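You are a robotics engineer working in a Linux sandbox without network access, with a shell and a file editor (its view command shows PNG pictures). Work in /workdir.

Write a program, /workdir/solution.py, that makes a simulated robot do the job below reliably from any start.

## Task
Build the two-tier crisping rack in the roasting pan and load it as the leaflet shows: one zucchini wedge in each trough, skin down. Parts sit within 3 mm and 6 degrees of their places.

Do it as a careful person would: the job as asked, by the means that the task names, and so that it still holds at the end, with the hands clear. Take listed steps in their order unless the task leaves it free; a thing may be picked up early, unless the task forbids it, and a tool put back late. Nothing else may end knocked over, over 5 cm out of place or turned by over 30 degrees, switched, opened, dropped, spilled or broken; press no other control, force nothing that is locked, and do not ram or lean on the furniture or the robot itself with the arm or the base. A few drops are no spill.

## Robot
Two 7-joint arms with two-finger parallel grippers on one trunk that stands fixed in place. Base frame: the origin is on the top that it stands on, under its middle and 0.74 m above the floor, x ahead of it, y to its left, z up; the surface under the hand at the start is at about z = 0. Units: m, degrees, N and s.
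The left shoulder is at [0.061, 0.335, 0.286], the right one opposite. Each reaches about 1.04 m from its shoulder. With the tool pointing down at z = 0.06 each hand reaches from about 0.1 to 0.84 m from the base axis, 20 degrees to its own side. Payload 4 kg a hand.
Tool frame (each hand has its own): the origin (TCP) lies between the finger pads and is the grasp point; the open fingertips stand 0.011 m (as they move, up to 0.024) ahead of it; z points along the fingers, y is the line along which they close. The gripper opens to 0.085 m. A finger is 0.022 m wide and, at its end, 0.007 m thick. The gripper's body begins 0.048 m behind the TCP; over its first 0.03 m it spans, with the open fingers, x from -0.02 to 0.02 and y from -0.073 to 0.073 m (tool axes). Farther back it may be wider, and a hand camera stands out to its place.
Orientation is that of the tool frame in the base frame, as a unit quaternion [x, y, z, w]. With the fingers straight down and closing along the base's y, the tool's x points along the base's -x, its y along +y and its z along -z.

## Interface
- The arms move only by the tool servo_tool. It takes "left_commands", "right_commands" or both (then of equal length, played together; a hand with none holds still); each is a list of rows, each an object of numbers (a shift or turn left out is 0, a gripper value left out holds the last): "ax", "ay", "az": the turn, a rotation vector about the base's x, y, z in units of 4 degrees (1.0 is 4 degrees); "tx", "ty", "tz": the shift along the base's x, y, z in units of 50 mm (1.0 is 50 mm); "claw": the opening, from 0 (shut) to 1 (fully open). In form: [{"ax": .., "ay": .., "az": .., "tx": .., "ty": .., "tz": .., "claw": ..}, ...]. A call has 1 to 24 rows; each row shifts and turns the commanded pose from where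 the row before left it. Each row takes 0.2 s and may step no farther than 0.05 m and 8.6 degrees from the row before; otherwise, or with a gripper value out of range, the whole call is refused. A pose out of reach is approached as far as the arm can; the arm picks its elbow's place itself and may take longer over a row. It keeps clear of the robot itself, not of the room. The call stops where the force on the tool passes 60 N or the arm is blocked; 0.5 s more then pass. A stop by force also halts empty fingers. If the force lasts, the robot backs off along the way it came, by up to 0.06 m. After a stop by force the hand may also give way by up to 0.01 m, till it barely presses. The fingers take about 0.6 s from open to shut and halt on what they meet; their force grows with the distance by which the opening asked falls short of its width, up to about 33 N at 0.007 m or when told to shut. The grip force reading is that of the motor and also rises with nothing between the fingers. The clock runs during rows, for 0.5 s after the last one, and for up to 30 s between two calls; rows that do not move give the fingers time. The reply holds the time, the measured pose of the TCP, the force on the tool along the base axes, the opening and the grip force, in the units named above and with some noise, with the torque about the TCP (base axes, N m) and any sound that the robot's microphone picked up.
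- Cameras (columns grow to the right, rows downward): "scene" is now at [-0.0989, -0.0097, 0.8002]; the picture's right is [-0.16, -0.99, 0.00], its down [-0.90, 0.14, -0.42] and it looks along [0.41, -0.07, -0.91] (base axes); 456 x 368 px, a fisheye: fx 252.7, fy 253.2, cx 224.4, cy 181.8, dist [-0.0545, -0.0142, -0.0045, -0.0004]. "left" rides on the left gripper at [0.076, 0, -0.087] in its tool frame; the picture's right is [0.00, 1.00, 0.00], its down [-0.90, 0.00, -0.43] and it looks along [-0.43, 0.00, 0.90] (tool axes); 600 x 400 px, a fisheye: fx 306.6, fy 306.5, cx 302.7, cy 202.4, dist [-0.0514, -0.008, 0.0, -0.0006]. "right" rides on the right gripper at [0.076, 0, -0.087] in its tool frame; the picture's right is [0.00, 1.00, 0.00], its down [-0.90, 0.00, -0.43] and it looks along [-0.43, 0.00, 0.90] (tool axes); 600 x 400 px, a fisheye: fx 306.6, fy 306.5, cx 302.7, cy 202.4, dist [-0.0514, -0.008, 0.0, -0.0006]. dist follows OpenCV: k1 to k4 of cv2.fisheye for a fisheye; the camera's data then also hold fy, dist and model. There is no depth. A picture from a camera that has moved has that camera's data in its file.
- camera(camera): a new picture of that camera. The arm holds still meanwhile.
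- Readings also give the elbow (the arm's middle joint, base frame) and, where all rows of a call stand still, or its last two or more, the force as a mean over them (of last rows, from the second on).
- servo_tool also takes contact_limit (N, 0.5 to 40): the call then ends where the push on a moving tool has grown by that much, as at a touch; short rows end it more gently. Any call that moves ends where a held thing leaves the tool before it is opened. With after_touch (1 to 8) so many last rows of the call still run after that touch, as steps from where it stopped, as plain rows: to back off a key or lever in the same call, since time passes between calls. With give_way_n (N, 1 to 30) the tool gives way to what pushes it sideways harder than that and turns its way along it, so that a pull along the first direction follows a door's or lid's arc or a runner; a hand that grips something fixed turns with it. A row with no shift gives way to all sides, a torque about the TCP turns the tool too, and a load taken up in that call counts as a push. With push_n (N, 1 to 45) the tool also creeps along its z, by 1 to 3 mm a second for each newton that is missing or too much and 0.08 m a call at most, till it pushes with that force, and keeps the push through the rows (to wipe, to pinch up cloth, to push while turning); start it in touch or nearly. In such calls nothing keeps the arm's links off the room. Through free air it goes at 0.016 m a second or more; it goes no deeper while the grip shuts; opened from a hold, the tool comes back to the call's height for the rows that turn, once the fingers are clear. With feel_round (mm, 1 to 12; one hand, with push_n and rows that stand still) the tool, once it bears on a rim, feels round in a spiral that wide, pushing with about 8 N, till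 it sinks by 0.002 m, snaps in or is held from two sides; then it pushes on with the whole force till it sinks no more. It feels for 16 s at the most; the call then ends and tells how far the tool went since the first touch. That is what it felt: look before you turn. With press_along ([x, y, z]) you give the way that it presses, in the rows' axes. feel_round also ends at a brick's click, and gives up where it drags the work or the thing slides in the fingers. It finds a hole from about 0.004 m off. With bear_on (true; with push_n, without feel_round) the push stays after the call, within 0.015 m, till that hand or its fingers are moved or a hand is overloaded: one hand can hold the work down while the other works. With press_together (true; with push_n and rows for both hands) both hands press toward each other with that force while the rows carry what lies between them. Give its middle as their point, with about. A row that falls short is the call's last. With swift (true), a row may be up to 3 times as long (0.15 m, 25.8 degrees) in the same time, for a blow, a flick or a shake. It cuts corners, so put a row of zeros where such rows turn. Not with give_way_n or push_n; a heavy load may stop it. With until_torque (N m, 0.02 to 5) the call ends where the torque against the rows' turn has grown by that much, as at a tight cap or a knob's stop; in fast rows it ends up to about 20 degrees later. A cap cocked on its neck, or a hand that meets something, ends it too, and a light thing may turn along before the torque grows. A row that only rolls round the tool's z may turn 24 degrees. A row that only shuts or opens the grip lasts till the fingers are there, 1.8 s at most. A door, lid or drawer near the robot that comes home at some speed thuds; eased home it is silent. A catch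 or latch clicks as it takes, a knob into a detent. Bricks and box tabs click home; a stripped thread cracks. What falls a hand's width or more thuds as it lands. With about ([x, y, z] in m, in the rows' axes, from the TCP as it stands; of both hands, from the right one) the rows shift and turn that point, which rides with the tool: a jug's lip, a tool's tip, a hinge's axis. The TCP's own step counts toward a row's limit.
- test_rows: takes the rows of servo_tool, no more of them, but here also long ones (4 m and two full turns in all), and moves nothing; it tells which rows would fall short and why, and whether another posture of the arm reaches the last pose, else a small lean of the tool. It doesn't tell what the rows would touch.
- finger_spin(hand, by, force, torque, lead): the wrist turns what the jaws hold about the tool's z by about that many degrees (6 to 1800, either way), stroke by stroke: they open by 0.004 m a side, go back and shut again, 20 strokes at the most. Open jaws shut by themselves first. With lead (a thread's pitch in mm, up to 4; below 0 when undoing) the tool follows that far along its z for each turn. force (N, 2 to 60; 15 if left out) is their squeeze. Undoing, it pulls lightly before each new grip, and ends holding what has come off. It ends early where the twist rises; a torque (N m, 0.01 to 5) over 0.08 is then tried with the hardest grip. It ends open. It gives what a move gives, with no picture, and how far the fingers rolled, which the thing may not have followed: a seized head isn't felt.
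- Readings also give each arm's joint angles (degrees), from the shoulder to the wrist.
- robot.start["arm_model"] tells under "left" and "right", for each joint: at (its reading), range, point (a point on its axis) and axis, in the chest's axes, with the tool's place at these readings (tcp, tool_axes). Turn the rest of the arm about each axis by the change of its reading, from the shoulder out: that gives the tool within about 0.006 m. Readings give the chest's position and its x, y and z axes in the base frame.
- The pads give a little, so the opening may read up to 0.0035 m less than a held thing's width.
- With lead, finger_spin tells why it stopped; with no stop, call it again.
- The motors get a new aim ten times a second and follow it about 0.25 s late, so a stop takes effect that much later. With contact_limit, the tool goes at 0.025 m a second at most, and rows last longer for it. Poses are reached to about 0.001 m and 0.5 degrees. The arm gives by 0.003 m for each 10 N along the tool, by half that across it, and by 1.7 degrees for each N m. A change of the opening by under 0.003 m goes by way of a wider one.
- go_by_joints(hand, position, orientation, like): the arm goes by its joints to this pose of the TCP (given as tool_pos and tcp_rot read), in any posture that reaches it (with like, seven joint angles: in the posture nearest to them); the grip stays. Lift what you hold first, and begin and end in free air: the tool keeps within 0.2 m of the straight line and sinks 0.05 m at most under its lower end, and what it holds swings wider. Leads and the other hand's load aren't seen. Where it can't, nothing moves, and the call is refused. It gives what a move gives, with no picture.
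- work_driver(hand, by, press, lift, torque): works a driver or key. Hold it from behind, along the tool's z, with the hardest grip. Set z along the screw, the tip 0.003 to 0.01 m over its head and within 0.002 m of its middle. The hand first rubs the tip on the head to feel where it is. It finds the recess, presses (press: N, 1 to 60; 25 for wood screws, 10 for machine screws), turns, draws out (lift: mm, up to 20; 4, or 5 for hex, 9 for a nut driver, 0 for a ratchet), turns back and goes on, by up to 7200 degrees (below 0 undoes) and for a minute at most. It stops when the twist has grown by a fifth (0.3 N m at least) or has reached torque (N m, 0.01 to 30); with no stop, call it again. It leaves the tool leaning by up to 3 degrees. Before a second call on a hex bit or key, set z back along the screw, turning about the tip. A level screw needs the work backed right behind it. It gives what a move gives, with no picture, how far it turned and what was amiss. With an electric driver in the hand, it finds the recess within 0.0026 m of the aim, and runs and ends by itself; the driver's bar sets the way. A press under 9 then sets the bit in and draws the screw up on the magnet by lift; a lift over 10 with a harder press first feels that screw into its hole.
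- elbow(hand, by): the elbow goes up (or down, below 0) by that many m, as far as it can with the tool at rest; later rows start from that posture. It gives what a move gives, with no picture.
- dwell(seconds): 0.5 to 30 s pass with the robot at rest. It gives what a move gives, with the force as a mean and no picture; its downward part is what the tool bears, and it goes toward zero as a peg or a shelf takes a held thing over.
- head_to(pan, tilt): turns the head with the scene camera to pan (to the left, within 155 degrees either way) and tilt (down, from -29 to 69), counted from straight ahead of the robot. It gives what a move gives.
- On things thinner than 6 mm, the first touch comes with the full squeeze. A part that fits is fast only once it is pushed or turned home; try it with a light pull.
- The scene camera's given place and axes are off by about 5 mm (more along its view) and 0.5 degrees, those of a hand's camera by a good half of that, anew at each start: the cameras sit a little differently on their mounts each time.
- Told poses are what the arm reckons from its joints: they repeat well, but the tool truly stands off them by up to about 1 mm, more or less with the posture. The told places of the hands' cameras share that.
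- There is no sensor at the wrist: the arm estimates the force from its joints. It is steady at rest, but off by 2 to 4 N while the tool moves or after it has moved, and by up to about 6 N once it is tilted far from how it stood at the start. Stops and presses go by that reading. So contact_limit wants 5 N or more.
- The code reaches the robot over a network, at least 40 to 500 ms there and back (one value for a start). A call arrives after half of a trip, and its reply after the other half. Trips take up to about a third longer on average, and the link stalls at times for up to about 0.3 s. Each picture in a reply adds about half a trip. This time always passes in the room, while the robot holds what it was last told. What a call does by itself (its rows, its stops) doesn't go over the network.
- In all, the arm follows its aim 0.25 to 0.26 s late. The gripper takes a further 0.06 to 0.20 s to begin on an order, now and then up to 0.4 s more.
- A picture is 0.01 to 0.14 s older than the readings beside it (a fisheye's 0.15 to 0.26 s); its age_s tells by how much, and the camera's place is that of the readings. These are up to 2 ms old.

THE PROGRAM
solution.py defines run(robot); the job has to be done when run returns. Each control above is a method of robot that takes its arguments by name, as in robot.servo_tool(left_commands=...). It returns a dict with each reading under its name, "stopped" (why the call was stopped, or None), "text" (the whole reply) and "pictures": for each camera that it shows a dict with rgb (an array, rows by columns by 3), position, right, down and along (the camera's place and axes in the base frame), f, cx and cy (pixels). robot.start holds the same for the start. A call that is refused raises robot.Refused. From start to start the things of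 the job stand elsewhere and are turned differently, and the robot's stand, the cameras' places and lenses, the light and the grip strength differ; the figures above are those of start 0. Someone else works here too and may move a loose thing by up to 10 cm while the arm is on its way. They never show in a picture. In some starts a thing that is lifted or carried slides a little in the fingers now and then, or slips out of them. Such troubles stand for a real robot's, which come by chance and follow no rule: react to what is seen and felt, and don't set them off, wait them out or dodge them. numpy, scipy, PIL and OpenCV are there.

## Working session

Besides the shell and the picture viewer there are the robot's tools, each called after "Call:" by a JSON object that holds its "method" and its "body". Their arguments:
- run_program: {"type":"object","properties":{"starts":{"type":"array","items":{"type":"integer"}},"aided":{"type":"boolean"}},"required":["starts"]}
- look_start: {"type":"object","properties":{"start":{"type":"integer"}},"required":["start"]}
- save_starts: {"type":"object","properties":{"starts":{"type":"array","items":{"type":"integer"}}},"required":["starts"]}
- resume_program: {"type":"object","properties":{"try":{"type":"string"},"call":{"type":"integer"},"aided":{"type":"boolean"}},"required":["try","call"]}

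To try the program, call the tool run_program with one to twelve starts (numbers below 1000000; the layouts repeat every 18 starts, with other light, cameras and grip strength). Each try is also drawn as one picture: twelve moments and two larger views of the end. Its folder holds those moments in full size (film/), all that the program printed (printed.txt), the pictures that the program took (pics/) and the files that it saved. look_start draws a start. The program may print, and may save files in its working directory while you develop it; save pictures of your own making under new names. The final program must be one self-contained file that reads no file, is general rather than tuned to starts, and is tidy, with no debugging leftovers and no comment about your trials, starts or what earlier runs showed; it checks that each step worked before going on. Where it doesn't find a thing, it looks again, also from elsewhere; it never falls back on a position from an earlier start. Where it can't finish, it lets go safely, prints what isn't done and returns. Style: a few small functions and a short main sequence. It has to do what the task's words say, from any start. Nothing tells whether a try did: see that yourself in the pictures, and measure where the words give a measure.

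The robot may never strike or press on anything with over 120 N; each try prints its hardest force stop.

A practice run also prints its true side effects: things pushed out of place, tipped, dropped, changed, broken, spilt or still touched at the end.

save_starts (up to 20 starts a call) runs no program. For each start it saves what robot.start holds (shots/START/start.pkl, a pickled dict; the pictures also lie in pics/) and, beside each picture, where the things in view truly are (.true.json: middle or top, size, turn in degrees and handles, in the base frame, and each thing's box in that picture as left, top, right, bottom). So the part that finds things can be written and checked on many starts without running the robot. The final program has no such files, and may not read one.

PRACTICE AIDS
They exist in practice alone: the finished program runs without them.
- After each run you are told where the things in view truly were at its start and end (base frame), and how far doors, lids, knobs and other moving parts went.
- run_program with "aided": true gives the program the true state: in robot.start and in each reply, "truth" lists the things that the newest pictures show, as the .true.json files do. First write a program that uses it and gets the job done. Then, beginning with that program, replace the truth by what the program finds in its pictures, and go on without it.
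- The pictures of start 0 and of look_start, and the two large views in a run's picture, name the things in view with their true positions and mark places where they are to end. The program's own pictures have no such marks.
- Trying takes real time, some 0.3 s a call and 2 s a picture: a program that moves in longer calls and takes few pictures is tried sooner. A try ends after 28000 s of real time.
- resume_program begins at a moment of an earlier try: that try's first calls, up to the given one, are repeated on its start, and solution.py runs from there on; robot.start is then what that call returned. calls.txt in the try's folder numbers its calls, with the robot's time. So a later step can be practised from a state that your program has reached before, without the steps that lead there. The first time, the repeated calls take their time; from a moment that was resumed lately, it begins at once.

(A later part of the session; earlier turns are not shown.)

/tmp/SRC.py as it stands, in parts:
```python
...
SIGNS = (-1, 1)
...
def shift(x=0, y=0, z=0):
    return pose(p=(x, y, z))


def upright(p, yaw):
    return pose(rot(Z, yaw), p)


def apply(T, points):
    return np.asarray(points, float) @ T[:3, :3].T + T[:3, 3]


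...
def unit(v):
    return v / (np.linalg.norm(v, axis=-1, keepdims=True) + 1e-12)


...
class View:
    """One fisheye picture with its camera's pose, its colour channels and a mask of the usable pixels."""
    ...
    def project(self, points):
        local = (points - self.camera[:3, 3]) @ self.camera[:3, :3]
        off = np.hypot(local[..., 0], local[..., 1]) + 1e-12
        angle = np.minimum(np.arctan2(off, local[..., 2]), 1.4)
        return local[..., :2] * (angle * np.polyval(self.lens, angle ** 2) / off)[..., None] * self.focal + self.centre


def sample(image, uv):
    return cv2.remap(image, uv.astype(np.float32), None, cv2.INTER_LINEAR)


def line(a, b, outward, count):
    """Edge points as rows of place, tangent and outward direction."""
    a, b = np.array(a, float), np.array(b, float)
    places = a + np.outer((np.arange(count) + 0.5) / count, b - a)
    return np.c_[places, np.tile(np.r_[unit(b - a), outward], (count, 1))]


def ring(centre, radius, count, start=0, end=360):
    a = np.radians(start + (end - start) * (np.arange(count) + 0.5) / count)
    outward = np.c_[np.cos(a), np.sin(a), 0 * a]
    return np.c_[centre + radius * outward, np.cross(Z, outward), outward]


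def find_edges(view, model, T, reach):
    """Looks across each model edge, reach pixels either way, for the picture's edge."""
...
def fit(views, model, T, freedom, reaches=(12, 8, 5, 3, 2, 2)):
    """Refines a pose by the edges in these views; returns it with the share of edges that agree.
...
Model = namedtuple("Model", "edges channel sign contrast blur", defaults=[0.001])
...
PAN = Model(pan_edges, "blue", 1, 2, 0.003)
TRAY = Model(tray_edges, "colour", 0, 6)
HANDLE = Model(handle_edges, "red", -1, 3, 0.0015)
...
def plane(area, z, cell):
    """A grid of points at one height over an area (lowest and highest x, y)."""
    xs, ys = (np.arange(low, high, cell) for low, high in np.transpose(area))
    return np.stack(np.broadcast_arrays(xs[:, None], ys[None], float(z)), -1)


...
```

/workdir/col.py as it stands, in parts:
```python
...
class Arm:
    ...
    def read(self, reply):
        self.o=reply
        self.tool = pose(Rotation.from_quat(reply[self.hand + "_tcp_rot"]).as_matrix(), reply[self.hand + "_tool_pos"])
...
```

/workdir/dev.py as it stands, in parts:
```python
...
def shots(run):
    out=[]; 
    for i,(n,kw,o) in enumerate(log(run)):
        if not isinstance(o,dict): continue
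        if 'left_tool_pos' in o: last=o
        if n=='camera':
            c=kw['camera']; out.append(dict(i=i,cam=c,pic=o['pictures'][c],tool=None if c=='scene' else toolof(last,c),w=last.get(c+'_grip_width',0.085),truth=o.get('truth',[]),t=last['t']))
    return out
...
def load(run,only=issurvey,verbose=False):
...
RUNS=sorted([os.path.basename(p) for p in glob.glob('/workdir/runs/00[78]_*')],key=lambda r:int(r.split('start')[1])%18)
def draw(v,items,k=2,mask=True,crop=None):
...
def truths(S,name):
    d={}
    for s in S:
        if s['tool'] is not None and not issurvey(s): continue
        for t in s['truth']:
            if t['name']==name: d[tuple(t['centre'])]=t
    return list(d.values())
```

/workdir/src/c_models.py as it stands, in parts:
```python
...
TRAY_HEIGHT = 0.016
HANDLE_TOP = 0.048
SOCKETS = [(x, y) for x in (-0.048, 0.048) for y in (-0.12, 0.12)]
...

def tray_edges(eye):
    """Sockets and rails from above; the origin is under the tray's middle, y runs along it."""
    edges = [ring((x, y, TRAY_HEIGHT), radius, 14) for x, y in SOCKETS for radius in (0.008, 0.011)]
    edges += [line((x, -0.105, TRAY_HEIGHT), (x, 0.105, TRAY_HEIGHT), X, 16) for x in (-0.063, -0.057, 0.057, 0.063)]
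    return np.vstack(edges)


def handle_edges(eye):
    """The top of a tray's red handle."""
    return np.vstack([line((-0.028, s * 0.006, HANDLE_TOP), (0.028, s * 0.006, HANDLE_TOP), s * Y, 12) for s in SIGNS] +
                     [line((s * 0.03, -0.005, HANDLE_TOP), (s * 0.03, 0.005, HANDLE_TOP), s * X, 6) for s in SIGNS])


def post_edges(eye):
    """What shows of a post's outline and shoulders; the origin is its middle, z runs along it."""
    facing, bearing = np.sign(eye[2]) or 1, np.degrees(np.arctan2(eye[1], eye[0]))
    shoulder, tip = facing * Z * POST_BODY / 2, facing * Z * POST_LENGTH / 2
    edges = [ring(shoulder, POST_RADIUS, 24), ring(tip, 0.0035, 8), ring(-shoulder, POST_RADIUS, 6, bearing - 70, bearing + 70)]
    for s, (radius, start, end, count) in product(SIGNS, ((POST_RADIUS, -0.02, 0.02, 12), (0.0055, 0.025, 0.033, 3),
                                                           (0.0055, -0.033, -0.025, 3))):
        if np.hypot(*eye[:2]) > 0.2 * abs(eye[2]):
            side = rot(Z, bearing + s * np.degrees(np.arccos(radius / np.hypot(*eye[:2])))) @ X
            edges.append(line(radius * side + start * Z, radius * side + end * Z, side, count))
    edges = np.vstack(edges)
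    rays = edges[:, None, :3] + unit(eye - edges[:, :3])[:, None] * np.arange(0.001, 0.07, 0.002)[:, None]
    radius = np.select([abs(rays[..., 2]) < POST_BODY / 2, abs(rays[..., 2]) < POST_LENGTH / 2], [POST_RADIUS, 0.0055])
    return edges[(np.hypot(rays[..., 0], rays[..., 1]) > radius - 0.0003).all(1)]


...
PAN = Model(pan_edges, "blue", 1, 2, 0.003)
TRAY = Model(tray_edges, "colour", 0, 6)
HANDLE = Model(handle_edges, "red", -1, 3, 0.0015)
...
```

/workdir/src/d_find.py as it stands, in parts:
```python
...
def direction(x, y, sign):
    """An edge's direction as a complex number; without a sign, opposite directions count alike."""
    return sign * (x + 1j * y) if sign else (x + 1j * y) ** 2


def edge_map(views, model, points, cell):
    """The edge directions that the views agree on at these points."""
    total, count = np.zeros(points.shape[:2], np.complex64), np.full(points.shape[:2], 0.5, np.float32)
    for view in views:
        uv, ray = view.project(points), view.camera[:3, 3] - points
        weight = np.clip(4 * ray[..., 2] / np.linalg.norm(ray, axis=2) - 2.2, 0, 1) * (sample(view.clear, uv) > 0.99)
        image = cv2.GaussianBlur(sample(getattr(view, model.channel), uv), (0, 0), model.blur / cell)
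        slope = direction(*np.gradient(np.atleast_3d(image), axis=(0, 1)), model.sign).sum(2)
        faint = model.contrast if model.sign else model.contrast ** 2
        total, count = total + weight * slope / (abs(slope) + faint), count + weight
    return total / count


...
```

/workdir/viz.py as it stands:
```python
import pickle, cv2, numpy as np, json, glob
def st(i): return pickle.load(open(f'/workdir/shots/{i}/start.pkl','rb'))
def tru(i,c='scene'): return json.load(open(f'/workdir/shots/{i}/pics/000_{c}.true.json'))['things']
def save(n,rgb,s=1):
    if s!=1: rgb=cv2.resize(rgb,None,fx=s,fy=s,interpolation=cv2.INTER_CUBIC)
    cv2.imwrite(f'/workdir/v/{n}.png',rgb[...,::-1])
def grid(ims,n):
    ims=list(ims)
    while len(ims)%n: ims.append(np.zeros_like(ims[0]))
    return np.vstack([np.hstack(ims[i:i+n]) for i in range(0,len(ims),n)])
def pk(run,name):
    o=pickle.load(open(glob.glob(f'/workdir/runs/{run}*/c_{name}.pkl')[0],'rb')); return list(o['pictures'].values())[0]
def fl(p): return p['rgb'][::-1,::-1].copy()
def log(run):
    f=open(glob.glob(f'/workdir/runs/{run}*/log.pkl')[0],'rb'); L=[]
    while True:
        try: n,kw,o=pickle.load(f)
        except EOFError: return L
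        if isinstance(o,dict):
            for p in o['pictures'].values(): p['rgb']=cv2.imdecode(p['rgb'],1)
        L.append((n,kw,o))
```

```bash
cd /workdir && python - <<'E'
s=open('src/d_find.py').read()
s=s.replace('return sign * (x + 1j * y) if sign else (x + 1j * y) ** 2','return (x + 1j * y) ** (1 if sign else 2)')
s=s.replace('''        faint = model.contrast if model.sign else model.contrast ** 2
        total, count = total + weight * slope / (abs(slope) + faint), count + weight
    return total / count''','''        total, count = total + weight * slope / (abs(slope) + direction(model.contrast, 0, model.sign).real), count + weight
    return (model.sign or 1) * total / count''')
open('src/d_find.py','w').write(s)
E
python t8.py | cut -c1-250; python - <<'E'
import os; os.chdir('/workdir')
from dev import *
ims=[]
for r in ['007_start41','008_start47']:
    V,S=load(r); t=truths(S,'roasting pan')[0]; T=upright(np.array(t['centre'])-[0,0,0.012],t['yaw']+90)
    for s in SIGNS:
        c=apply(T,(0,s*0.15,0.024)); vs=[v for v in V if sample(v.clear,v.project(c)[None,None])[0,0]>0.9]
        vs.sort(key=lambda v:np.linalg.norm(v.camera[:3,3]-c))
        for v in (vs*3)[:3]:
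            v.colour=255*(v.colour/255)**0.7
            ims.append(draw(v,[(PAN,T)],3,False,(c,95))[150:-150])
save('a',grid(ims,3))
E
```

```text
007_start36 pan 0.59 sh 0.69 [ 0.2  0.4 -0.3] -0.5 | 0.50/0.47 0.45/0.45 0.35/0.16 0.33/0.17 0.32/0.19 0.32/0.12
     8 8 0.64/0.86/4.5/2 0.60/0.87/1.2/0 0.59/0.92/1.7/0 0.39/0.84/2.5/3 0.39/0.89/2.1/0 0.57/0.80/2.1/1 0.56/0.84/3.3/2 0.55/0.79/1.3/1  F: 0.41/0.63 0.42/0.60 1.7 1.0
007_start37 pan 0.58 sh 0.70 [-0.8 -2.  -0.2] -0.7 | 0.52/0.65[278.7  -1.   10.4] 0.46/0.45 0.36/0.19 0.33/0.24 0.33/0.15 0.33/0.12
     8 8 0.60/0.86/2.5/2 0.58/0.86/2.6/3 0.57/0.92/2.0/2 0.56/0.63/2.5/2 0.44/0.91/1.8/3 0.55/0.85/1.6/3 0.55/0.91/2.1/1 0.36/0.87/1.3/1  F: 0.42/0.78 0.36/0.60 1.7 0.9
007_start38 pan 0.56 sh 0.60 [ 0.5 -0.1 -0.3] -0.3 | 0.37/0.39 0.36/0.21 0.35/0.66[280.1   0.2   9.2] 0.35/0.18 0.35/0.20 0.34/0.13
     8 8 0.60/0.91/2.3/3 0.42/0.71/1.6/0 0.58/0.90/1.5/3 0.41/0.76/7.0/-21 0.37/0.96/1.7/-0 0.53/0.93/1.2/3 0.52/0.91/2.3/2 0.52/0.70/2.0/1  F: 0.37/0.71 0.39/0.71 1.7 1.0
007_start39 pan 0.58 sh 0.76 [ 0.2  1.  -0.3] -0.1 | 0.51/0.57[280.6   3.6  11.2] 0.45/0.48 0.35/0.22 0.34/0.15 0.32/0.19 0.32/0.30
     8 8 0.46/0.98/1.5/1 0.37/0.87/1.3/4 0.39/0.94/1.3/3 0.57/0.91/0.5/-0 0.47/0.92/2.5/1 0.56/0.85/1.6/2 0.56/0.79/1.1/2 0.35/0.59/1.7/2  F: 0.36/0.60 0.39/0.56 1.7 1.1
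008_start40 pan 0.56 sh 0.71 [ 0.3 -1.7 -0.2] 0.0 | 0.66/0.81[279.9   0.5  10.9] 0.56/0.48 0.43/0.53[422.8   0.3   1. ] 0.35/0.16 0.35/0.42 0.34/0.12
     8 8 0.60/0.83/1.2/-3 0.59/0.86/1.8/-2 0.37/0.79/1.6/3 0.56/0.91/1.4/2 0.56/0.89/2.7/3 0.39/0.86/1.8/0 0.55/0.70/2.5/1 0.51/0.94/1.6/0  F: 0.40/0.55 0.36/0.51 1.6 1.0
007_start41 pan 0.57 sh 0.51 [-0.8  4.  -0.2] -0.3 | 0.49/0.60[278.8   2.9   8.3] 0.45/0.47 0.36/0.17 0.32/0.17 0.32/0.19 0.32/0.19
     8 8 0.41/0.91/2.8/4 0.39/0.74/2.5/1 0.36/0.91/2.2/2 0.58/0.78/2.5/3 0.56/0.86/1.7/2 0.56/0.93/2.5/1 0.34/0.79/1.9/4 0.40/0.51/3.3/-3  F: 0.35/0.53 0.38/0.50 1.7 1.0
007_start42 pan 0.59 sh 0.82 [-0.6  1.  -0.4] -0.1 | 0.51/0.39 0.48/0.48 0.36/0.17 0.36/0.22 0.34/0.15 0.32/0.19
     8 8 0.42/0.97/1.4/-0 0.45/0.97/1.3/-0 0.41/0.96/2.6/3 0.57/0.93/1.5/1 0.35/0.94/1.1/1 0.57/0.85/1.4/2 0.56/0.96/1.4/2 0.35/0.91/1.1/-0  F: 0.42/0.77 0.34/0.56 1.7 0.9
007_start43 pan 0.58 sh 0.69 [ 0.  -2.8 -0.3] -0.2 | 0.50/0.47 0.47/0.46 0.35/0.21 0.34/0.16 0.33/0.14 0.33/0.20
     8 8 0.60/0.91/1.6/2 0.58/0.94/2.3/1 0.36/0.71/2.3/4 0.57/0.94/2.8/1 0.56/0.92/3.5/3 0.56/0.97/3.0/2 0.38/0.88/2.5/1 0.52/0.88/1.8/2  F: 0.38/0.53 0.36/0.53 1.7 1.1
008_start44 pan 0.59 sh 0.76 [ 0.5 -1.9 -0.2] 0.3 | 0.65/0.58[280.1   0.5   6.2] 0.56/0.48 0.39/0.39 0.38/0.44 0.37/0.17 0.34/0.09
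     8 8 0.59/0.89/2.5/2 0.59/0.83/1.2/2 0.59/0.93/3.1/1 0.58/0.76/2.2/1 0.56/0.82/2.0/1 0.55/0.87/2.1/0 0.36/0.69/2.5/4 0.52/0.83/1.2/-0  F: 0.35/0.67 0.37/0.63 1.8 1.1
007_start45 pan 0.59 sh 0.64 [-0.9 -0.8 -0.2] -0.2 | 0.51/0.37 0.46/0.47 0.36/0.17 0.34/0.15 0.34/0.13 0.34/0.12
     8 8 0.62/0.77/2.9/2 0.42/0.94/1.6/1 0.41/0.81/1.2/-2 0.43/0.75/3.8/1 0.41/0.89/0.9/2 0.49/0.98/1.2/0 0.38/0.91/2.9/0 0.44/0.81/1.1/-2  F: 0.42/0.68 0.37/0.58 1.9 1.1
008_start46 pan 0.55 sh 0.68 [ 0.9 -0.5 -0.4] -0.4 | 0.65/0.51[282.7   0.2   6. ] 0.56/0.45 0.39/0.57[424.3  -0.2   0.8] 0.36/0.22 0.36/0.39 0.36/0.17
     8 8 0.38/0.85/1.6/3 0.58/0.83/2.1/2 0.58/0.78/1.0/2 0.56/0.85/2.3/1 0.56/0.96/2.7/2 0.37/0.90/1.8/1 0.55/0.91/2.8/2 0.41/0.64/7.1/8  F: 0.36/0.61 0.36/0.48 1.8 1.2
008_start47 pan 0.60 sh 0.75 [ 0.9 -3.3 -0.2] 0.4 | 0.59/0.73[281.2  -0.1  11. ] 0.51/0.58[420.3  -1.4   2.2] 0.41/0.37 0.36/0.20 0.34/0.21 0.34/0.33
     8 8 0.59/0.98/4.5/2 0.59/0.88/3.0/3 0.36/0.73/2.8/2 0.58/0.73/2.7/2 0.57/0.77/5.5/2 0.55/0.64/3.3/5 0.39/0.82/3.6/2 0.55/0.62/2.7/3  F: 0.38/0.81 0.37/0.52 2.0 1.2
007_start48 pan 0.60 sh 0.81 [ 0.2  0.8 -0.3] -0.3 | 0.50/0.69[279.9  -0.    9.3] 0.44/0.49 0.36/0.18 0.35/0.17 0.34/0.18 0.33/0.21
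     8 8 0.60/0.91/3.2/4 0.57/0.87/0.7/3 0.45/0.91/1.5/0 0.36/0.83/1.0/-2 0.36/0.99/1.3/1 0.48/0.96/1.0/0 0.35/0.70/1.4/4 0.51/0.82/1.1/2  F: 0.39/0.60 0.36/0.57 1.8 1.2
007_start49 pan 0.56 sh 0.74 [-0.6  0.2 -0.3] -0.2 | 0.52/0.70[279.4   0.3  11.1] 0.45/0.47 0.37/0.15 0.34/0.13 0.33/0.16 0.33/0.27
     8 8 0.44/0.91/1.8/-0 0.57/0.87/0.9/1 0.56/0.88/3.1/1 0.41/0.95/0.7/-3 0.43/0.89/3.8/-1 0.55/0.86/0.9/2 0.48/0.68/3.0/-2 0.37/0.74/1.7/2  F: 0.57/0.69 0.36/0.69 1.9 1.0
007_start50 pan 0.57 sh 0.57 [-0.3  0.7 -0.2] 0.2 | 0.60/0.44 0.55/0.47 0.36/0.17 0.35/0.19 0.34/0.38 0.33/0.12
     8 8 0.59/0.82/1.6/4 0.59/0.93/2.1/1 0.56/0.73/1.3/1 0.41/0.88/1.6/2 0.41/0.94/1.5/2 0.39/0.80/2.1/0 0.54/0.92/1.6/-6 0.54/0.89/1.9/0  F: 0.35/0.60 0.36/0.40 1.8 1.1
007_start51 pan 0.54 sh 0.39 [ 0.4 -0.9  0. ] -0.4 | 0.38/0.48 0.36/0.43 0.36/0.14 0.35/0.46 0.35/0.11 0.34/0.15
     8 8 0.59/0.64/6.7/3 0.46/0.65/8.9/-15 0.44/0.84/3.5/3 0.42/0.89/2.3/-0 0.37/0.87/1.8/-2 0.53/0.86/4.3/2 0.39/0.96/3.5/0 0.47/0.78/3.4/3  F: 0.37/0.62 0.37/0.47 1.7 0.9
008_start52 pan 0.56 sh 0.58 [-0.4 -2.  -0.1] -0.3 | 0.53/0.45 0.46/0.49 0.36/0.15 0.34/0.22 0.33/0.15 0.33/0.33
     8 8 0.39/0.79/2.0/3 0.60/0.74/2.8/2 0.59/0.96/2.4/2 0.37/0.69/1.8/3 0.57/0.92/3.6/1 0.41/0.86/1.7/0 0.35/0.90/1.2/-0 0.51/0.87/5.4/1  F:  1.7 0.9
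008_start53 pan 0.56 sh 0.79 [-0.1 -1.7 -0.6] -0.2 | 0.51/0.53[280.1   0.    7.7] 0.46/0.46 0.36/0.17 0.34/0.15 0.33/0.12 0.33/0.18
     8 8 0.41/0.89/1.3/1 0.62/0.91/3.0/3 0.42/0.92/1.9/0 0.39/0.90/1.2/1 0.58/0.90/1.8/2 0.37/0.93/1.4/1 0.37/0.86/2.3/3 0.56/0.89/2.5/1  F: 0.40/0.59 0.42/0.57 1.8 1.0
```

View /workdir/v/a.png

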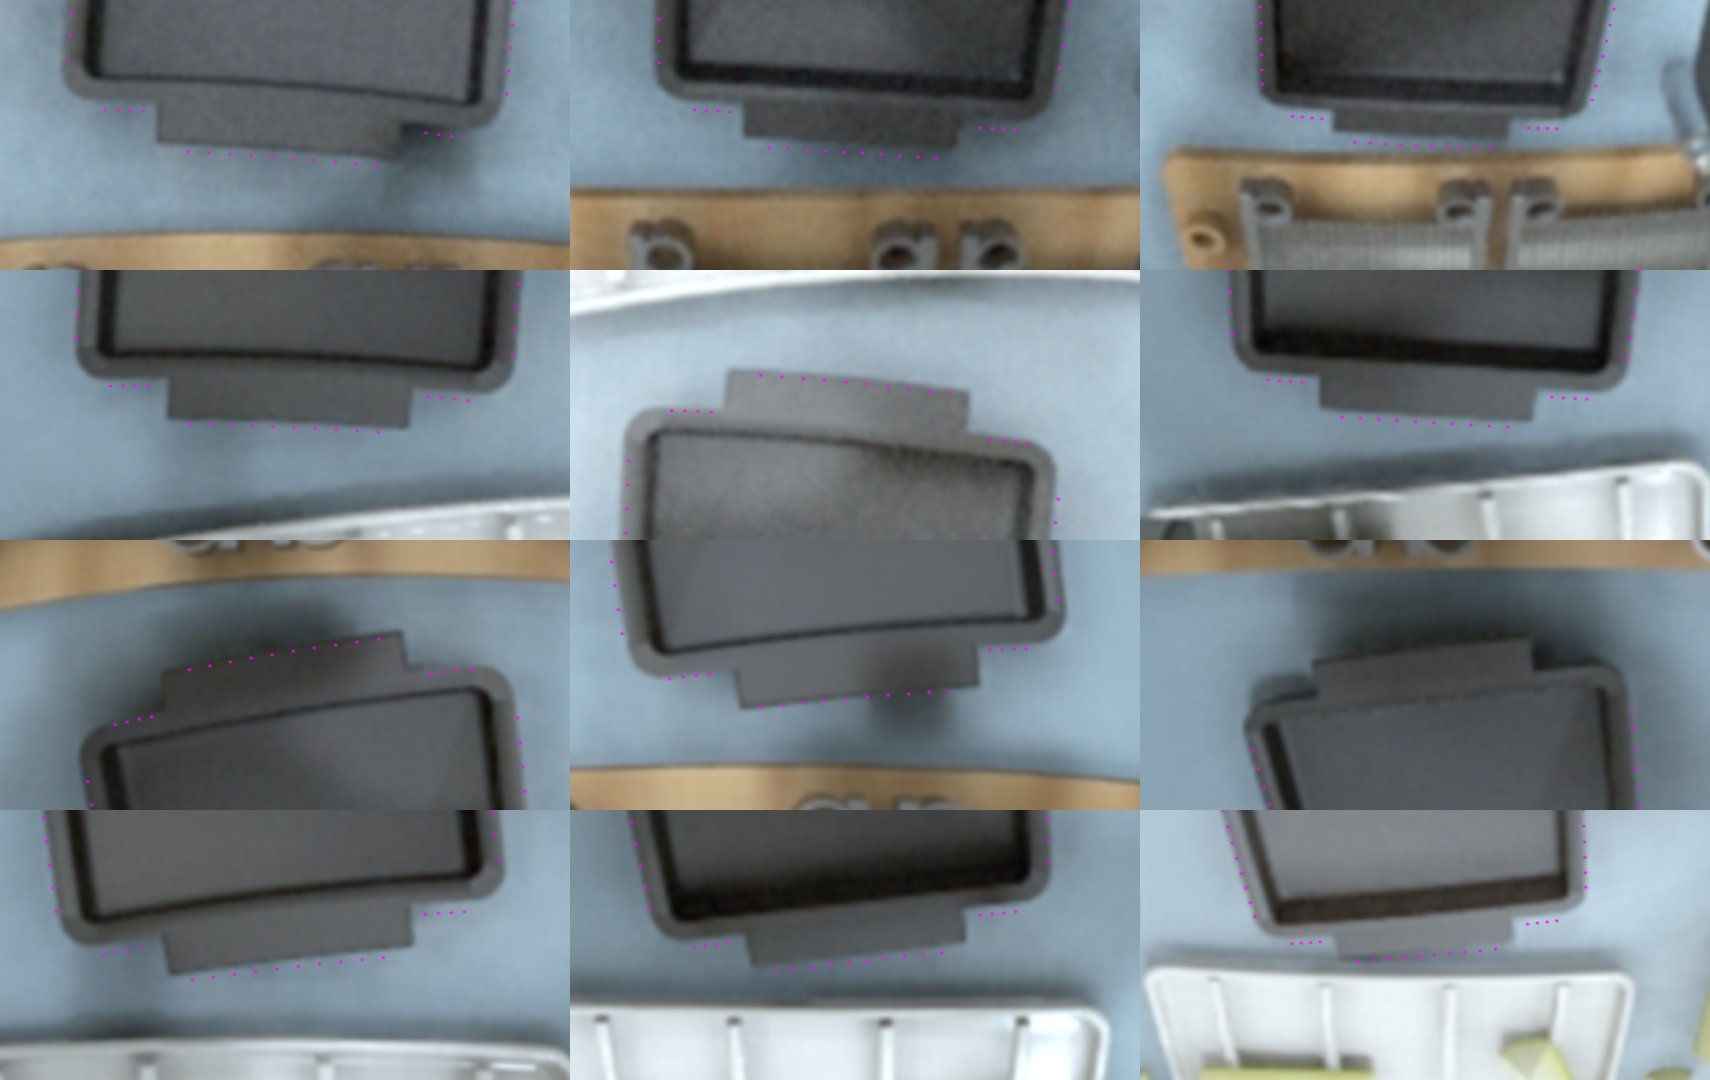

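```bash
cd /workdir && cat > t9.py <<'E'
from dev import *
from scipy.optimize import least_squares
cal=pickle.load(open('cal.pkl','rb'))
def plate(P):
    e=[]
    for s in SIGNS:
        e+=[line((P[0],s*0.0048,P[1]+P[3]),(P[0],s*(P[2]-0.0006),P[1]),Z,8),
            line((P[0],s*P[2],P[1]-0.0003),(P[0],s*P[2],P[1]-0.001),s*Y,3),
            line((P[4],s*P[5],P[6]),(P[4],s*(P[5]+P[7]),P[6]+0.012),-s*Y,10)]
    return np.vstack(e)
data=[]
for (r,h,var),(M0,M) in cal.items():
    if var!='c': continue
    S=[s for s in shots(r) if s['cam']==h and s['w']>0.084]
    p=dict(S[0]['pic']); p['rgb']=np.max([q['pic']['rgb'] for q in S],axis=0)
    v=View(p,M); data.append(v)
P=np.array([0.0375,-0.0657,0.009,0,0.0195,0.026,-0.056,0.008])
if len(sys.argv)>1: P=np.array(eval(sys.argv[1]))
for reach in eval(sys.argv[2]) if len(sys.argv)>2 else ():
    D=[]
    for v in data:
        v.clear[:]=1
        f=find_edges(v,Model(lambda eye:plate(P),'grey',1,5),np.eye(4),reach)
        if f is None or len(f[0])<42: print('skip'); continue
        D.append((v,f[1],(v.project(f[0])*f[1]).sum(1)+f[2],f[3]))
    P0=P.copy()
    res=lambda P:np.concatenate([wt*((v.project(plate(P)[:,:3])*n).sum(1)-t) for v,n,t,wt in D]+[(P-P0)/0.003])
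    P=least_squares(res,P,loss='cauchy',x_scale=1e-3).x; print((P*1000).round(2).tolist(),np.median(abs(res(P))))
save('a',grid([draw(v,[(Model(lambda eye:plate(P),'grey',1,5),np.eye(4))],3,False)[960:1200,450:1380] for v in data],2))
E
python t9.py
```

```text
(no output)
```

View /workdir/v/a.png

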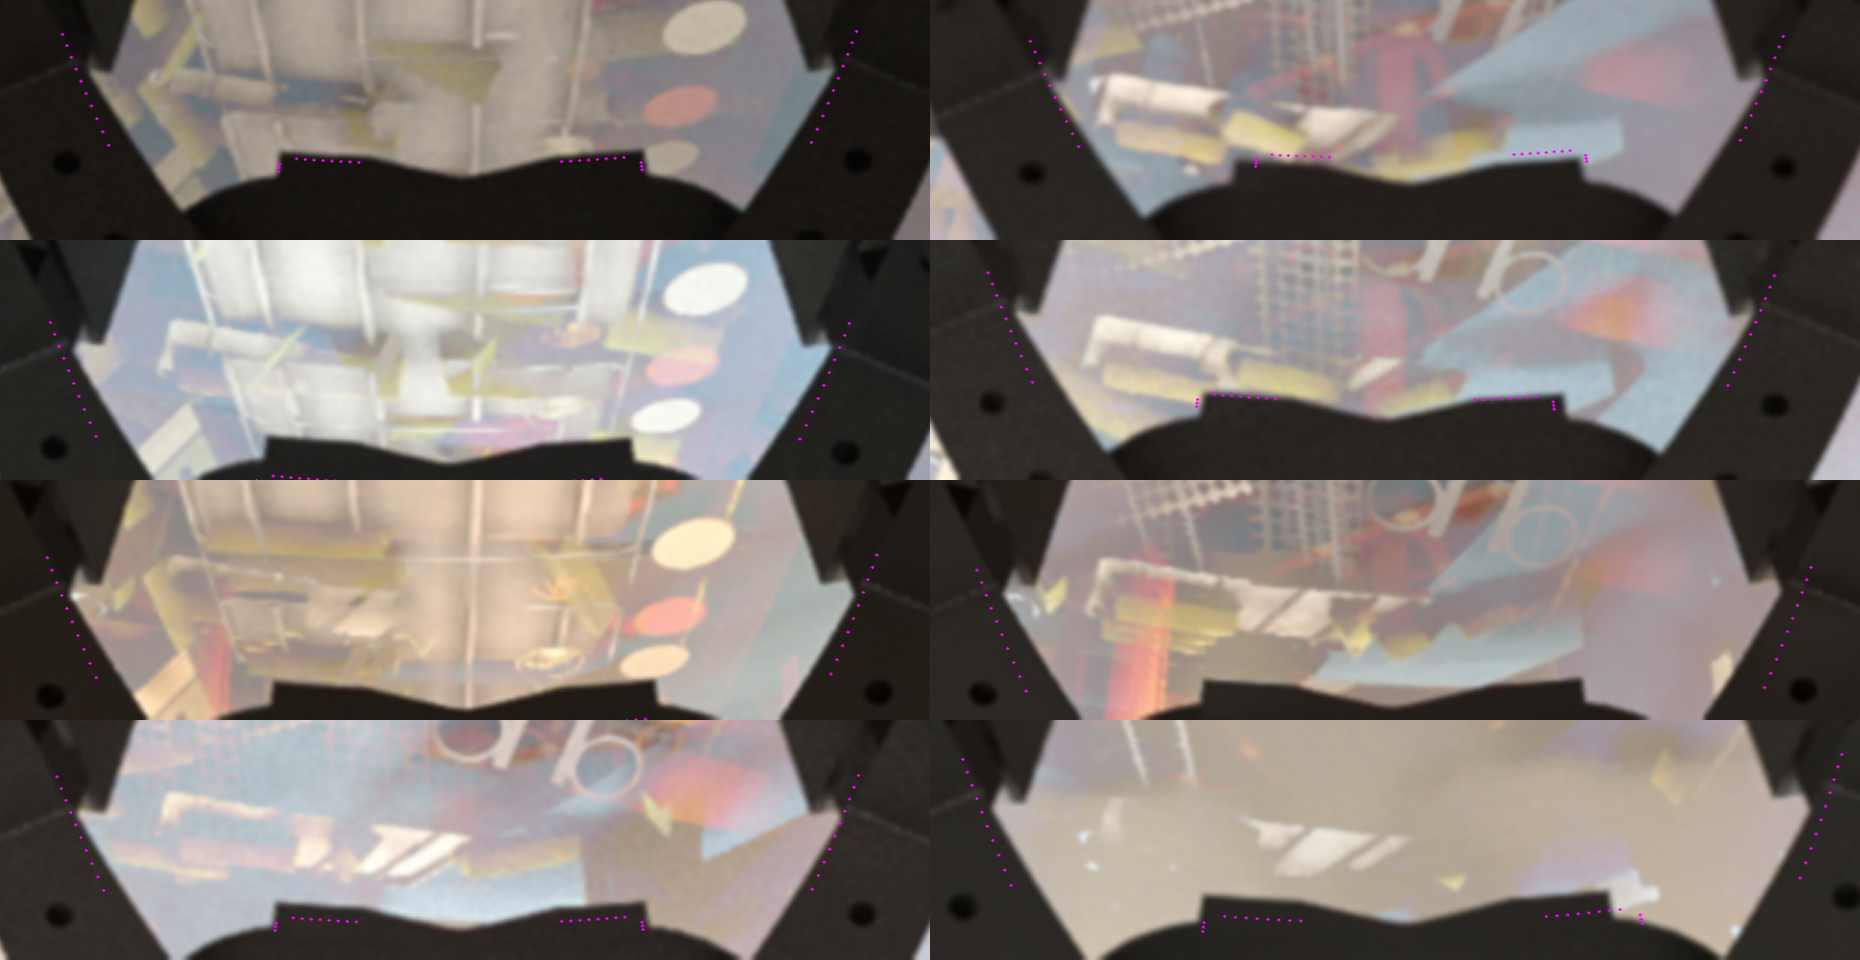

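```bash
cd /workdir && python - <<'E'
from dev import *
ims=[]
for r in ['008_start46','008_start53','008_start52']:
    V,S=load(r,lambda s:s['tool'] is not None and s['tool'][2,3]<0.14 and s['tool'][0,3]>0.41 and s['cam']=='right')
    t=[t for t in truths(S,'trough tray') if t['centre'][0]>0.35][0]; T=upright(np.array(t['centre'])-[0,0,0.024],0)
    T,sh=fit(V[:1],TRAY,T,[0.002,0.002,0.003,0.5,0.5,2],(3,2,2)); print(sh,T[:3,3])
    ims.append(draw(V[0],[(TRAY,T),(HANDLE,T)] if r[-1]=='6' else [],3,False)[150:800,0:1800])
save('a',grid(ims,1))
E
```

```text
0.8185929404128165 [ 0.4185 -0.0497  0.0123]
0.8176509489924271 [ 0.418  -0.4497  0.0118]
0.8380258924194744 [ 0.4182 -0.1995  0.0119]
```

View /workdir/v/a.png

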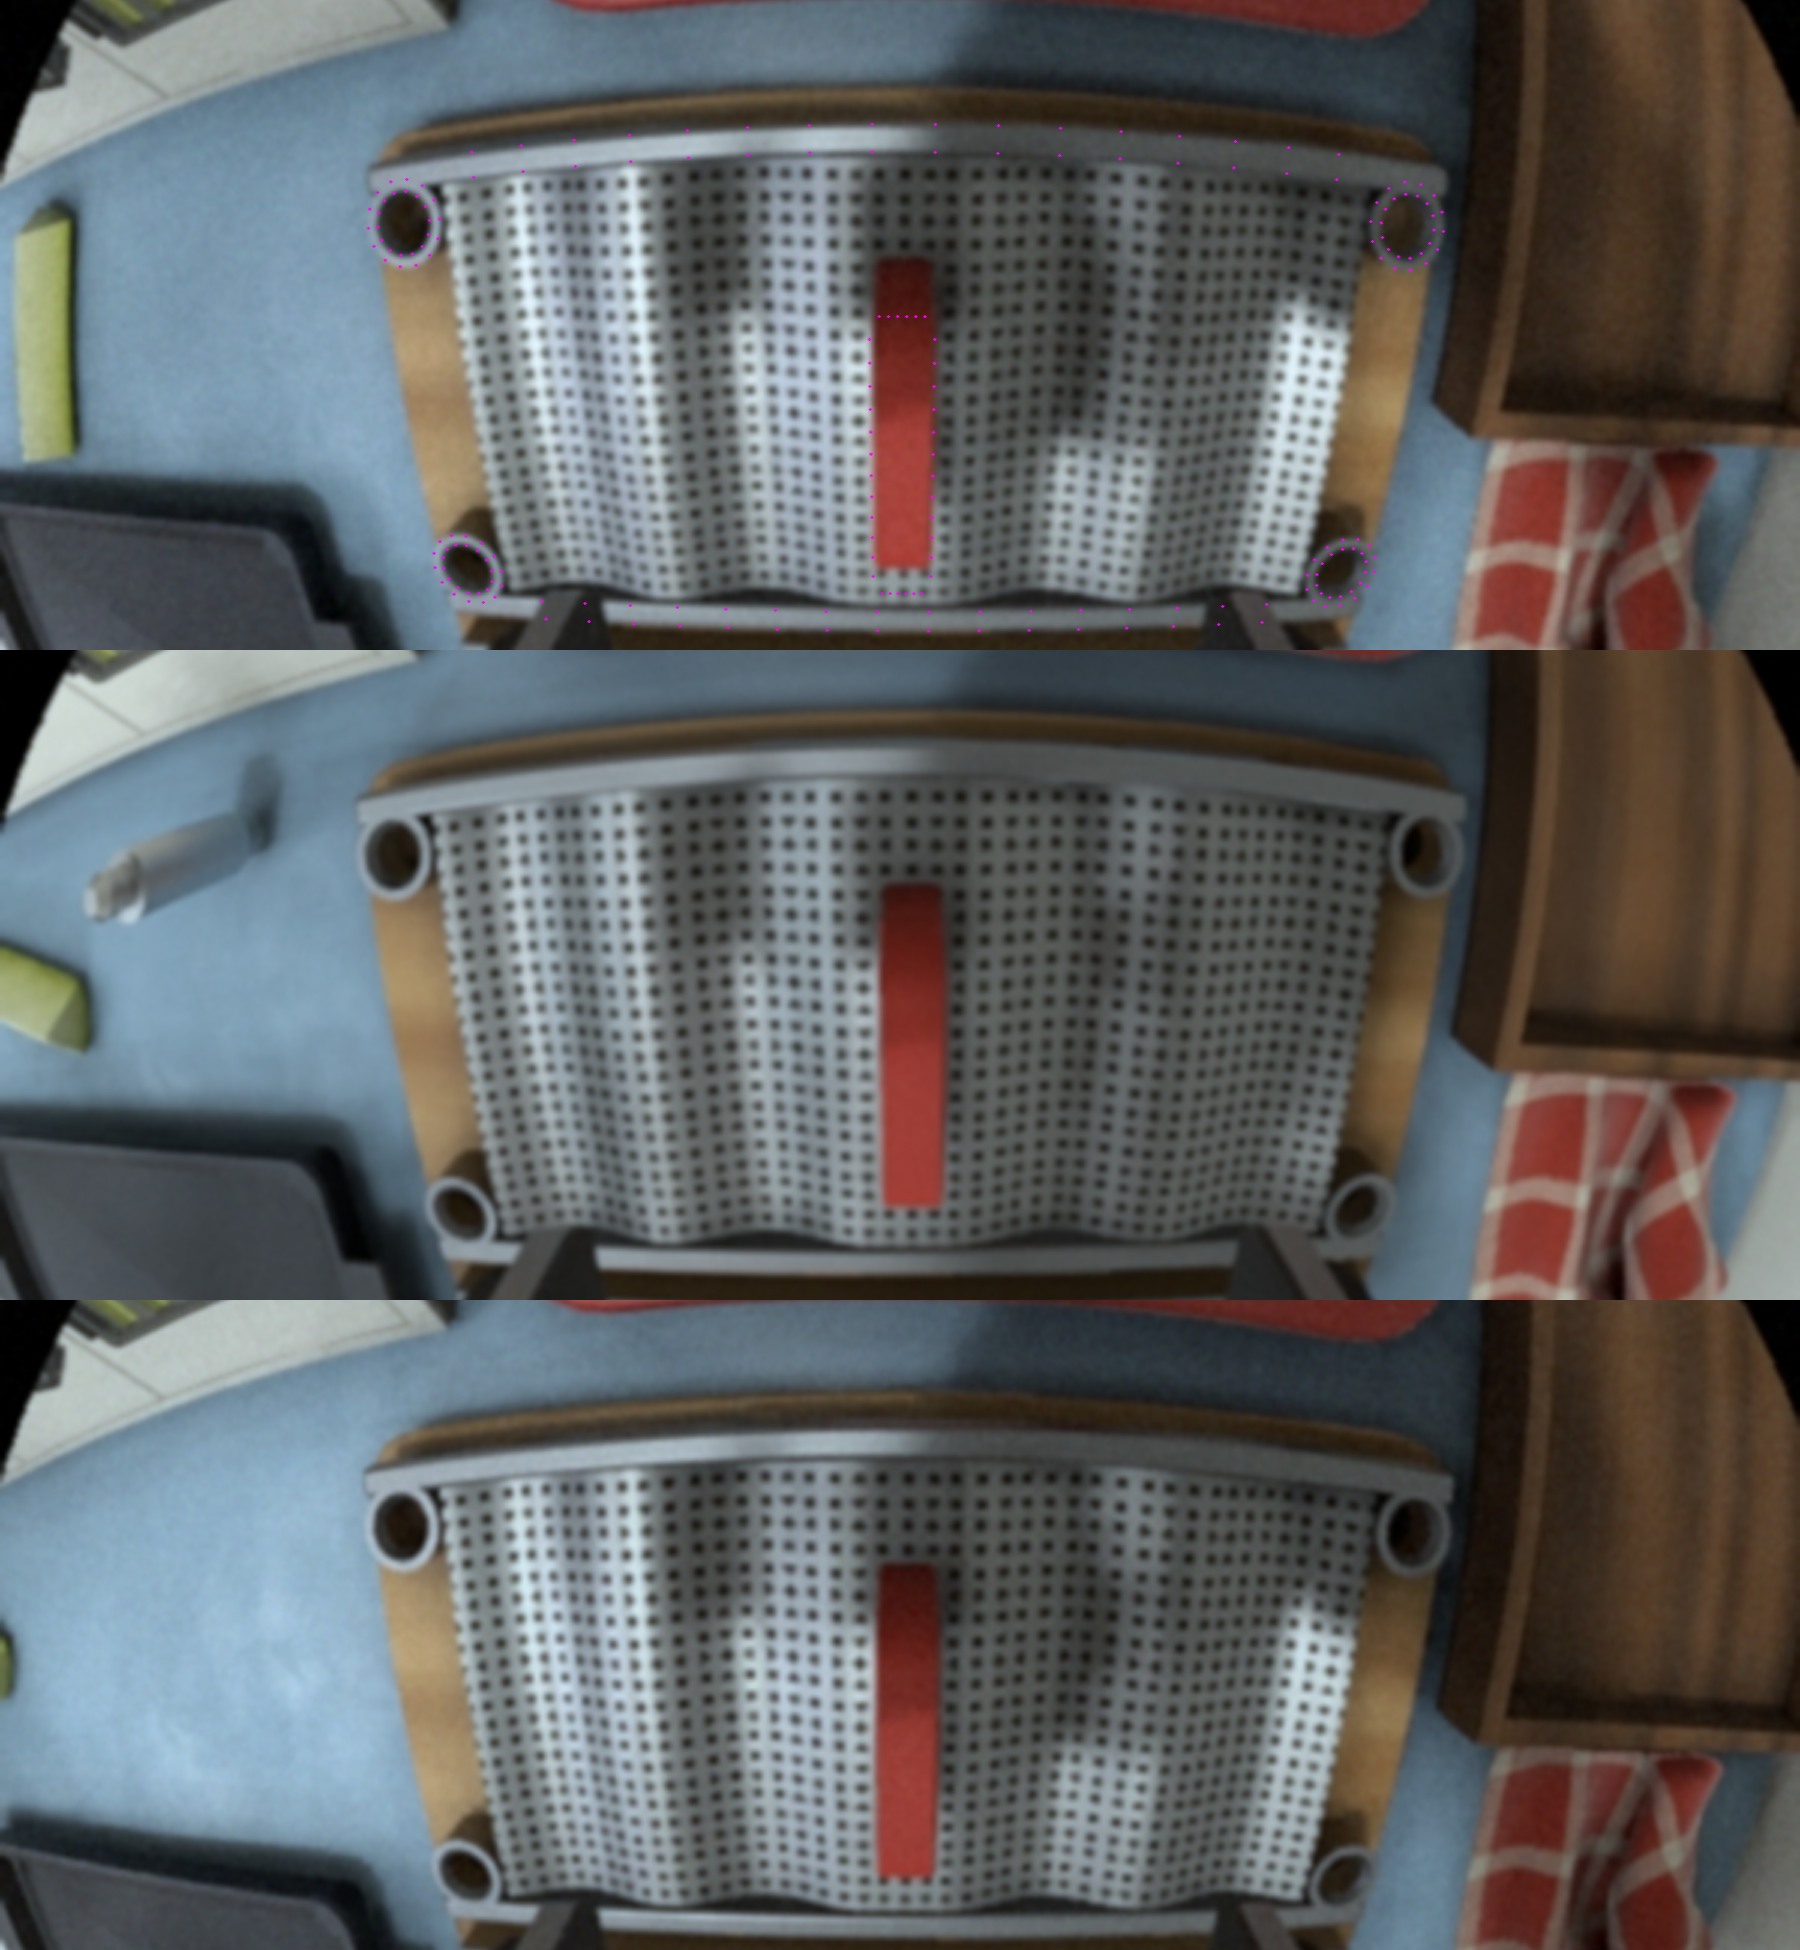

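```bash
cd /workdir && python - <<'E'
s=open('src/c_models.py').read()
a=s.index('def tray_edges'); b=s.index('def post_edges')
s=s[:a]+'''def tray_edges(eye):
    """The bright tops of sockets and rails; the origin is under the tray's middle, y runs along it."""
    edges = [ring((x, y, TRAY_HEIGHT), radius, 16) for x, y in SOCKETS for radius in (-0.008, 0.011)]
    for s, (x, outward) in product(SIGNS, ((0.057, -X), (0.063, X))):
        edges.append(line((s * x, -0.105, TRAY_HEIGHT), (s * x, 0.105, TRAY_HEIGHT), s * outward, 16))
    return np.vstack(edges)


def handle_edges(eye):
    """The outline of a tray's red handle, in the tray's frame."""
    edges = []
    for s in SIGNS:
        z = HANDLE_TOP if s * eye[1] < 0.006 else HANDLE_FOOT
        edges.append(line((-0.022, s * 0.006, z), (0.022, s * 0.006, z), s * Y, 12))
        z = HANDLE_TOP if s * eye[0] < HANDLE_HALF else HANDLE_FOOT
        edges.append(line((s * HANDLE_HALF, -0.005, z), (s * HANDLE_HALF, 0.005, z), s * X, 6))
    return np.vstack(edges)


'''+s[b:]
s=s.replace('HANDLE_TOP = 0.048','HANDLE_TOP, HANDLE_FOOT, HANDLE_HALF = 0.048, 0.014, 0.025').replace('TRAY = Model(tray_edges, "colour", 0, 6)','TRAY = Model(tray_edges, "grey", -1, 3)')
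open('src/c_models.py','w').write(s)
E
python - <<'E'
import os; os.chdir('/workdir')
from dev import *
ims=[]
for r in ['008_start53']:
    V,S=load(r,lambda s:s['tool'] is not None and s['tool'][2,3]<0.21 and s['tool'][0,3]>0.33 and s['cam']=='right')
    t=[t for t in truths(S,'trough tray') if t['centre'][0]>0.35][0]; T=upright(np.array(t['centre'])-[0,0,0.024],0)
    for v in V:
        T1,sh=fit([v],TRAY,T@shift(0.003,-0.003,0.002),[0.003,0.003,0.003,0.5,0.5,2],(8,5,3,2,2)); print(round(sh,2),(T1-T)[:3,3]*1000)
        ims.append(draw(v,[(HANDLE,T)],3,False,(apply(T,Z*0.03),75)))
save('a',grid(ims[:8],4))
E
```

```text
0.83 [ 0.1276  0.2193 -0.1553]
0.86 [ 0.1561  0.4143 -0.0105]
0.84 [-0.3021 -0.2015 -0.4744]
0.74 [ 0.3219 -0.2001 -0.0299]
0.84 [-0.3008  0.0923 -0.2326]
0.91 [ 0.2884  0.1716 -0.2472]
0.84 [-0.2586  0.054  -0.6987]
0.88 [ 0.6837  0.221  -0.0951]
0.77 [ 0.0762  0.1889 -0.4535]
0.76 [-0.0044 -0.5101 -0.2077]
```

View /workdir/v/a.png

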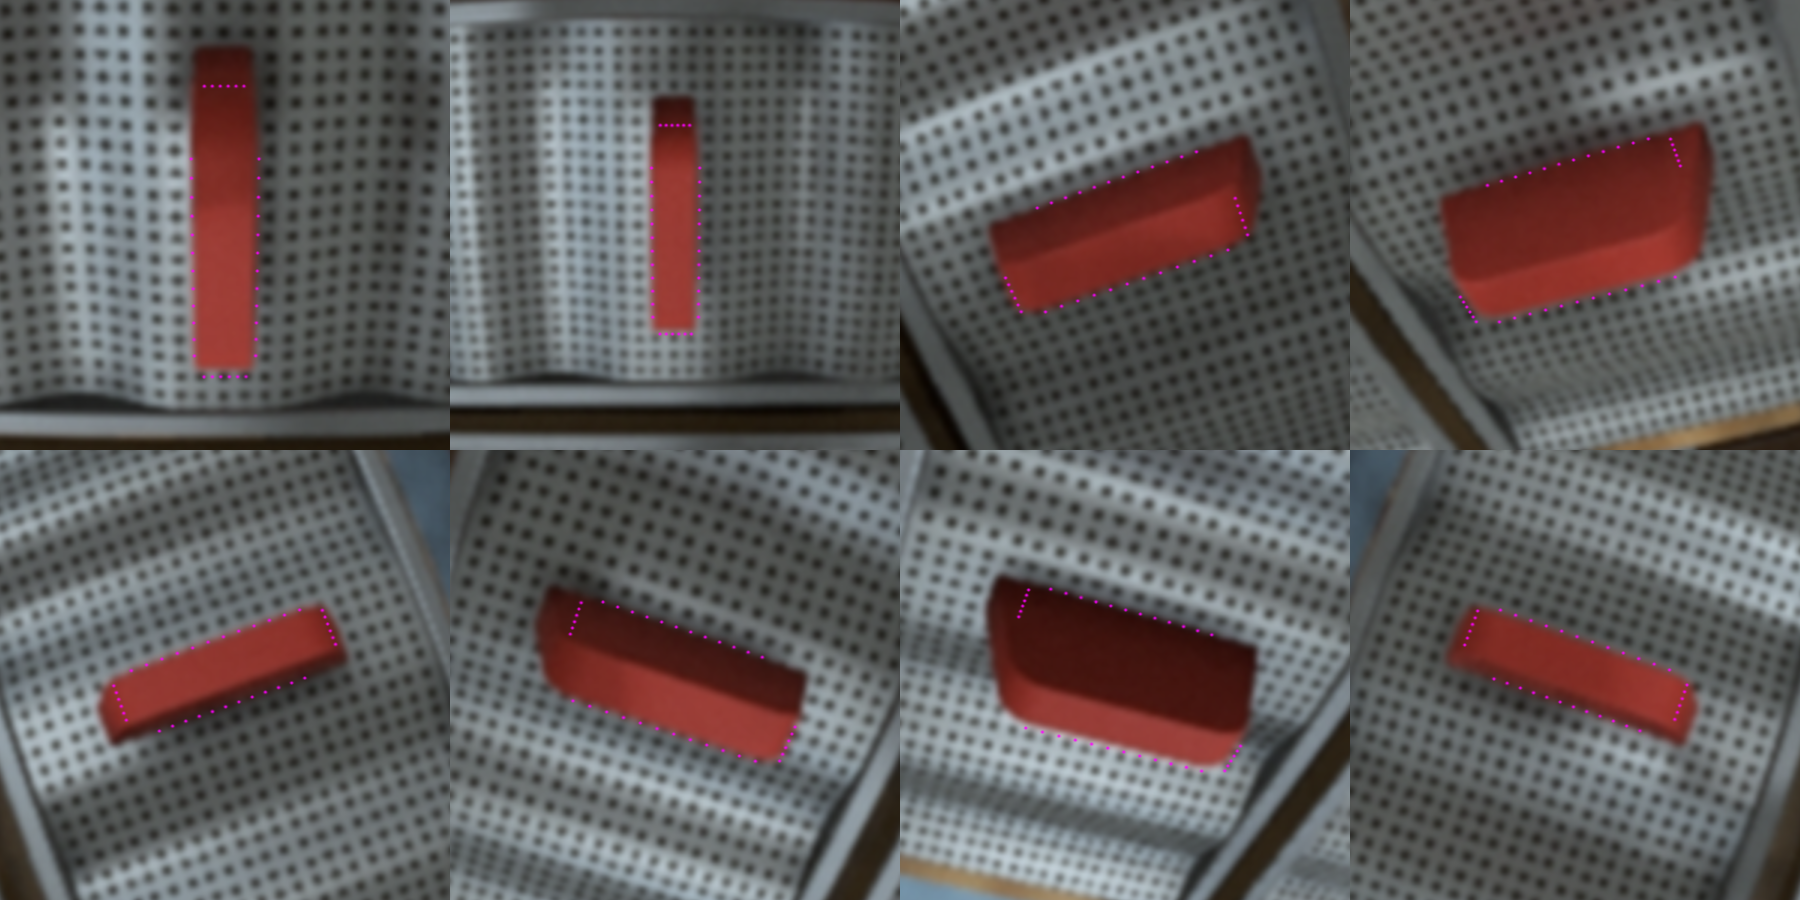

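```bash
cd /workdir && python - <<'E'
s=open('src/c_models.py').read()
a=s.index('def handle_edges'); b=s.index('def post_edges')
s=s[:a]+'''def handle_edges(eye):
    """The outline of a tray's red handle, in the tray's frame."""
    edges = []
    for s in SIGNS:
        z = HANDLE_TOP if s * eye[1] < 0.006 else 0.014
        edges.append(line((-0.02, s * 0.006, z), (0.02, s * 0.006, z), s * Y, 12))
        x, z = (0.026, 0.0445) if s * eye[0] < 0.04 else (0.031, 0.014)
        edges.append(line((s * x, -0.005, z), (s * x, 0.005, z), s * X, 6))
    return np.vstack(edges)


'''+s[b:]
s=s.replace('HANDLE_TOP, HANDLE_FOOT, HANDLE_HALF = 0.048, 0.014, 0.025','HANDLE_TOP = 0.048')
open('src/c_models.py','w').write(s)
E
cat >> dev.py <<'E'
def mosaic(V,area,z,cell=0.001):
    P=plane(area,z,cell); best=np.full(P.shape[:2],-1.0); out=np.zeros(P.shape[:2]+(3,),np.float32)
    for v in V:
        uv=v.project(P); w=unit(v.camera[:3,3]-P)[...,2]*(sample(v.clear,uv)>0.99); m=w>best
        out[m]=sample(v.colour,uv)[m]; best[m]=w[m]
    return np.clip(out,0,255).astype(np.uint8)[::-1,::-1].copy()
E
python - <<'E'
import os; os.chdir('/workdir')
from dev import *
ims=[]
for i,r in enumerate(RUNS):
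    V,S=load(r); y0=truths(S,'trough tray')[0]['centre'][1]+0.325
    im=mosaic(V,[(0.08,y0+0.12),(0.5599,y0+0.5599)],0.013,0.00115); cv2.putText(im,str(i),(5,25),0,0.9,(255,0,0),2); ims.append(im[:417,:382])
save('a',grid(ims,5))
E
```

```text
(no output)
```

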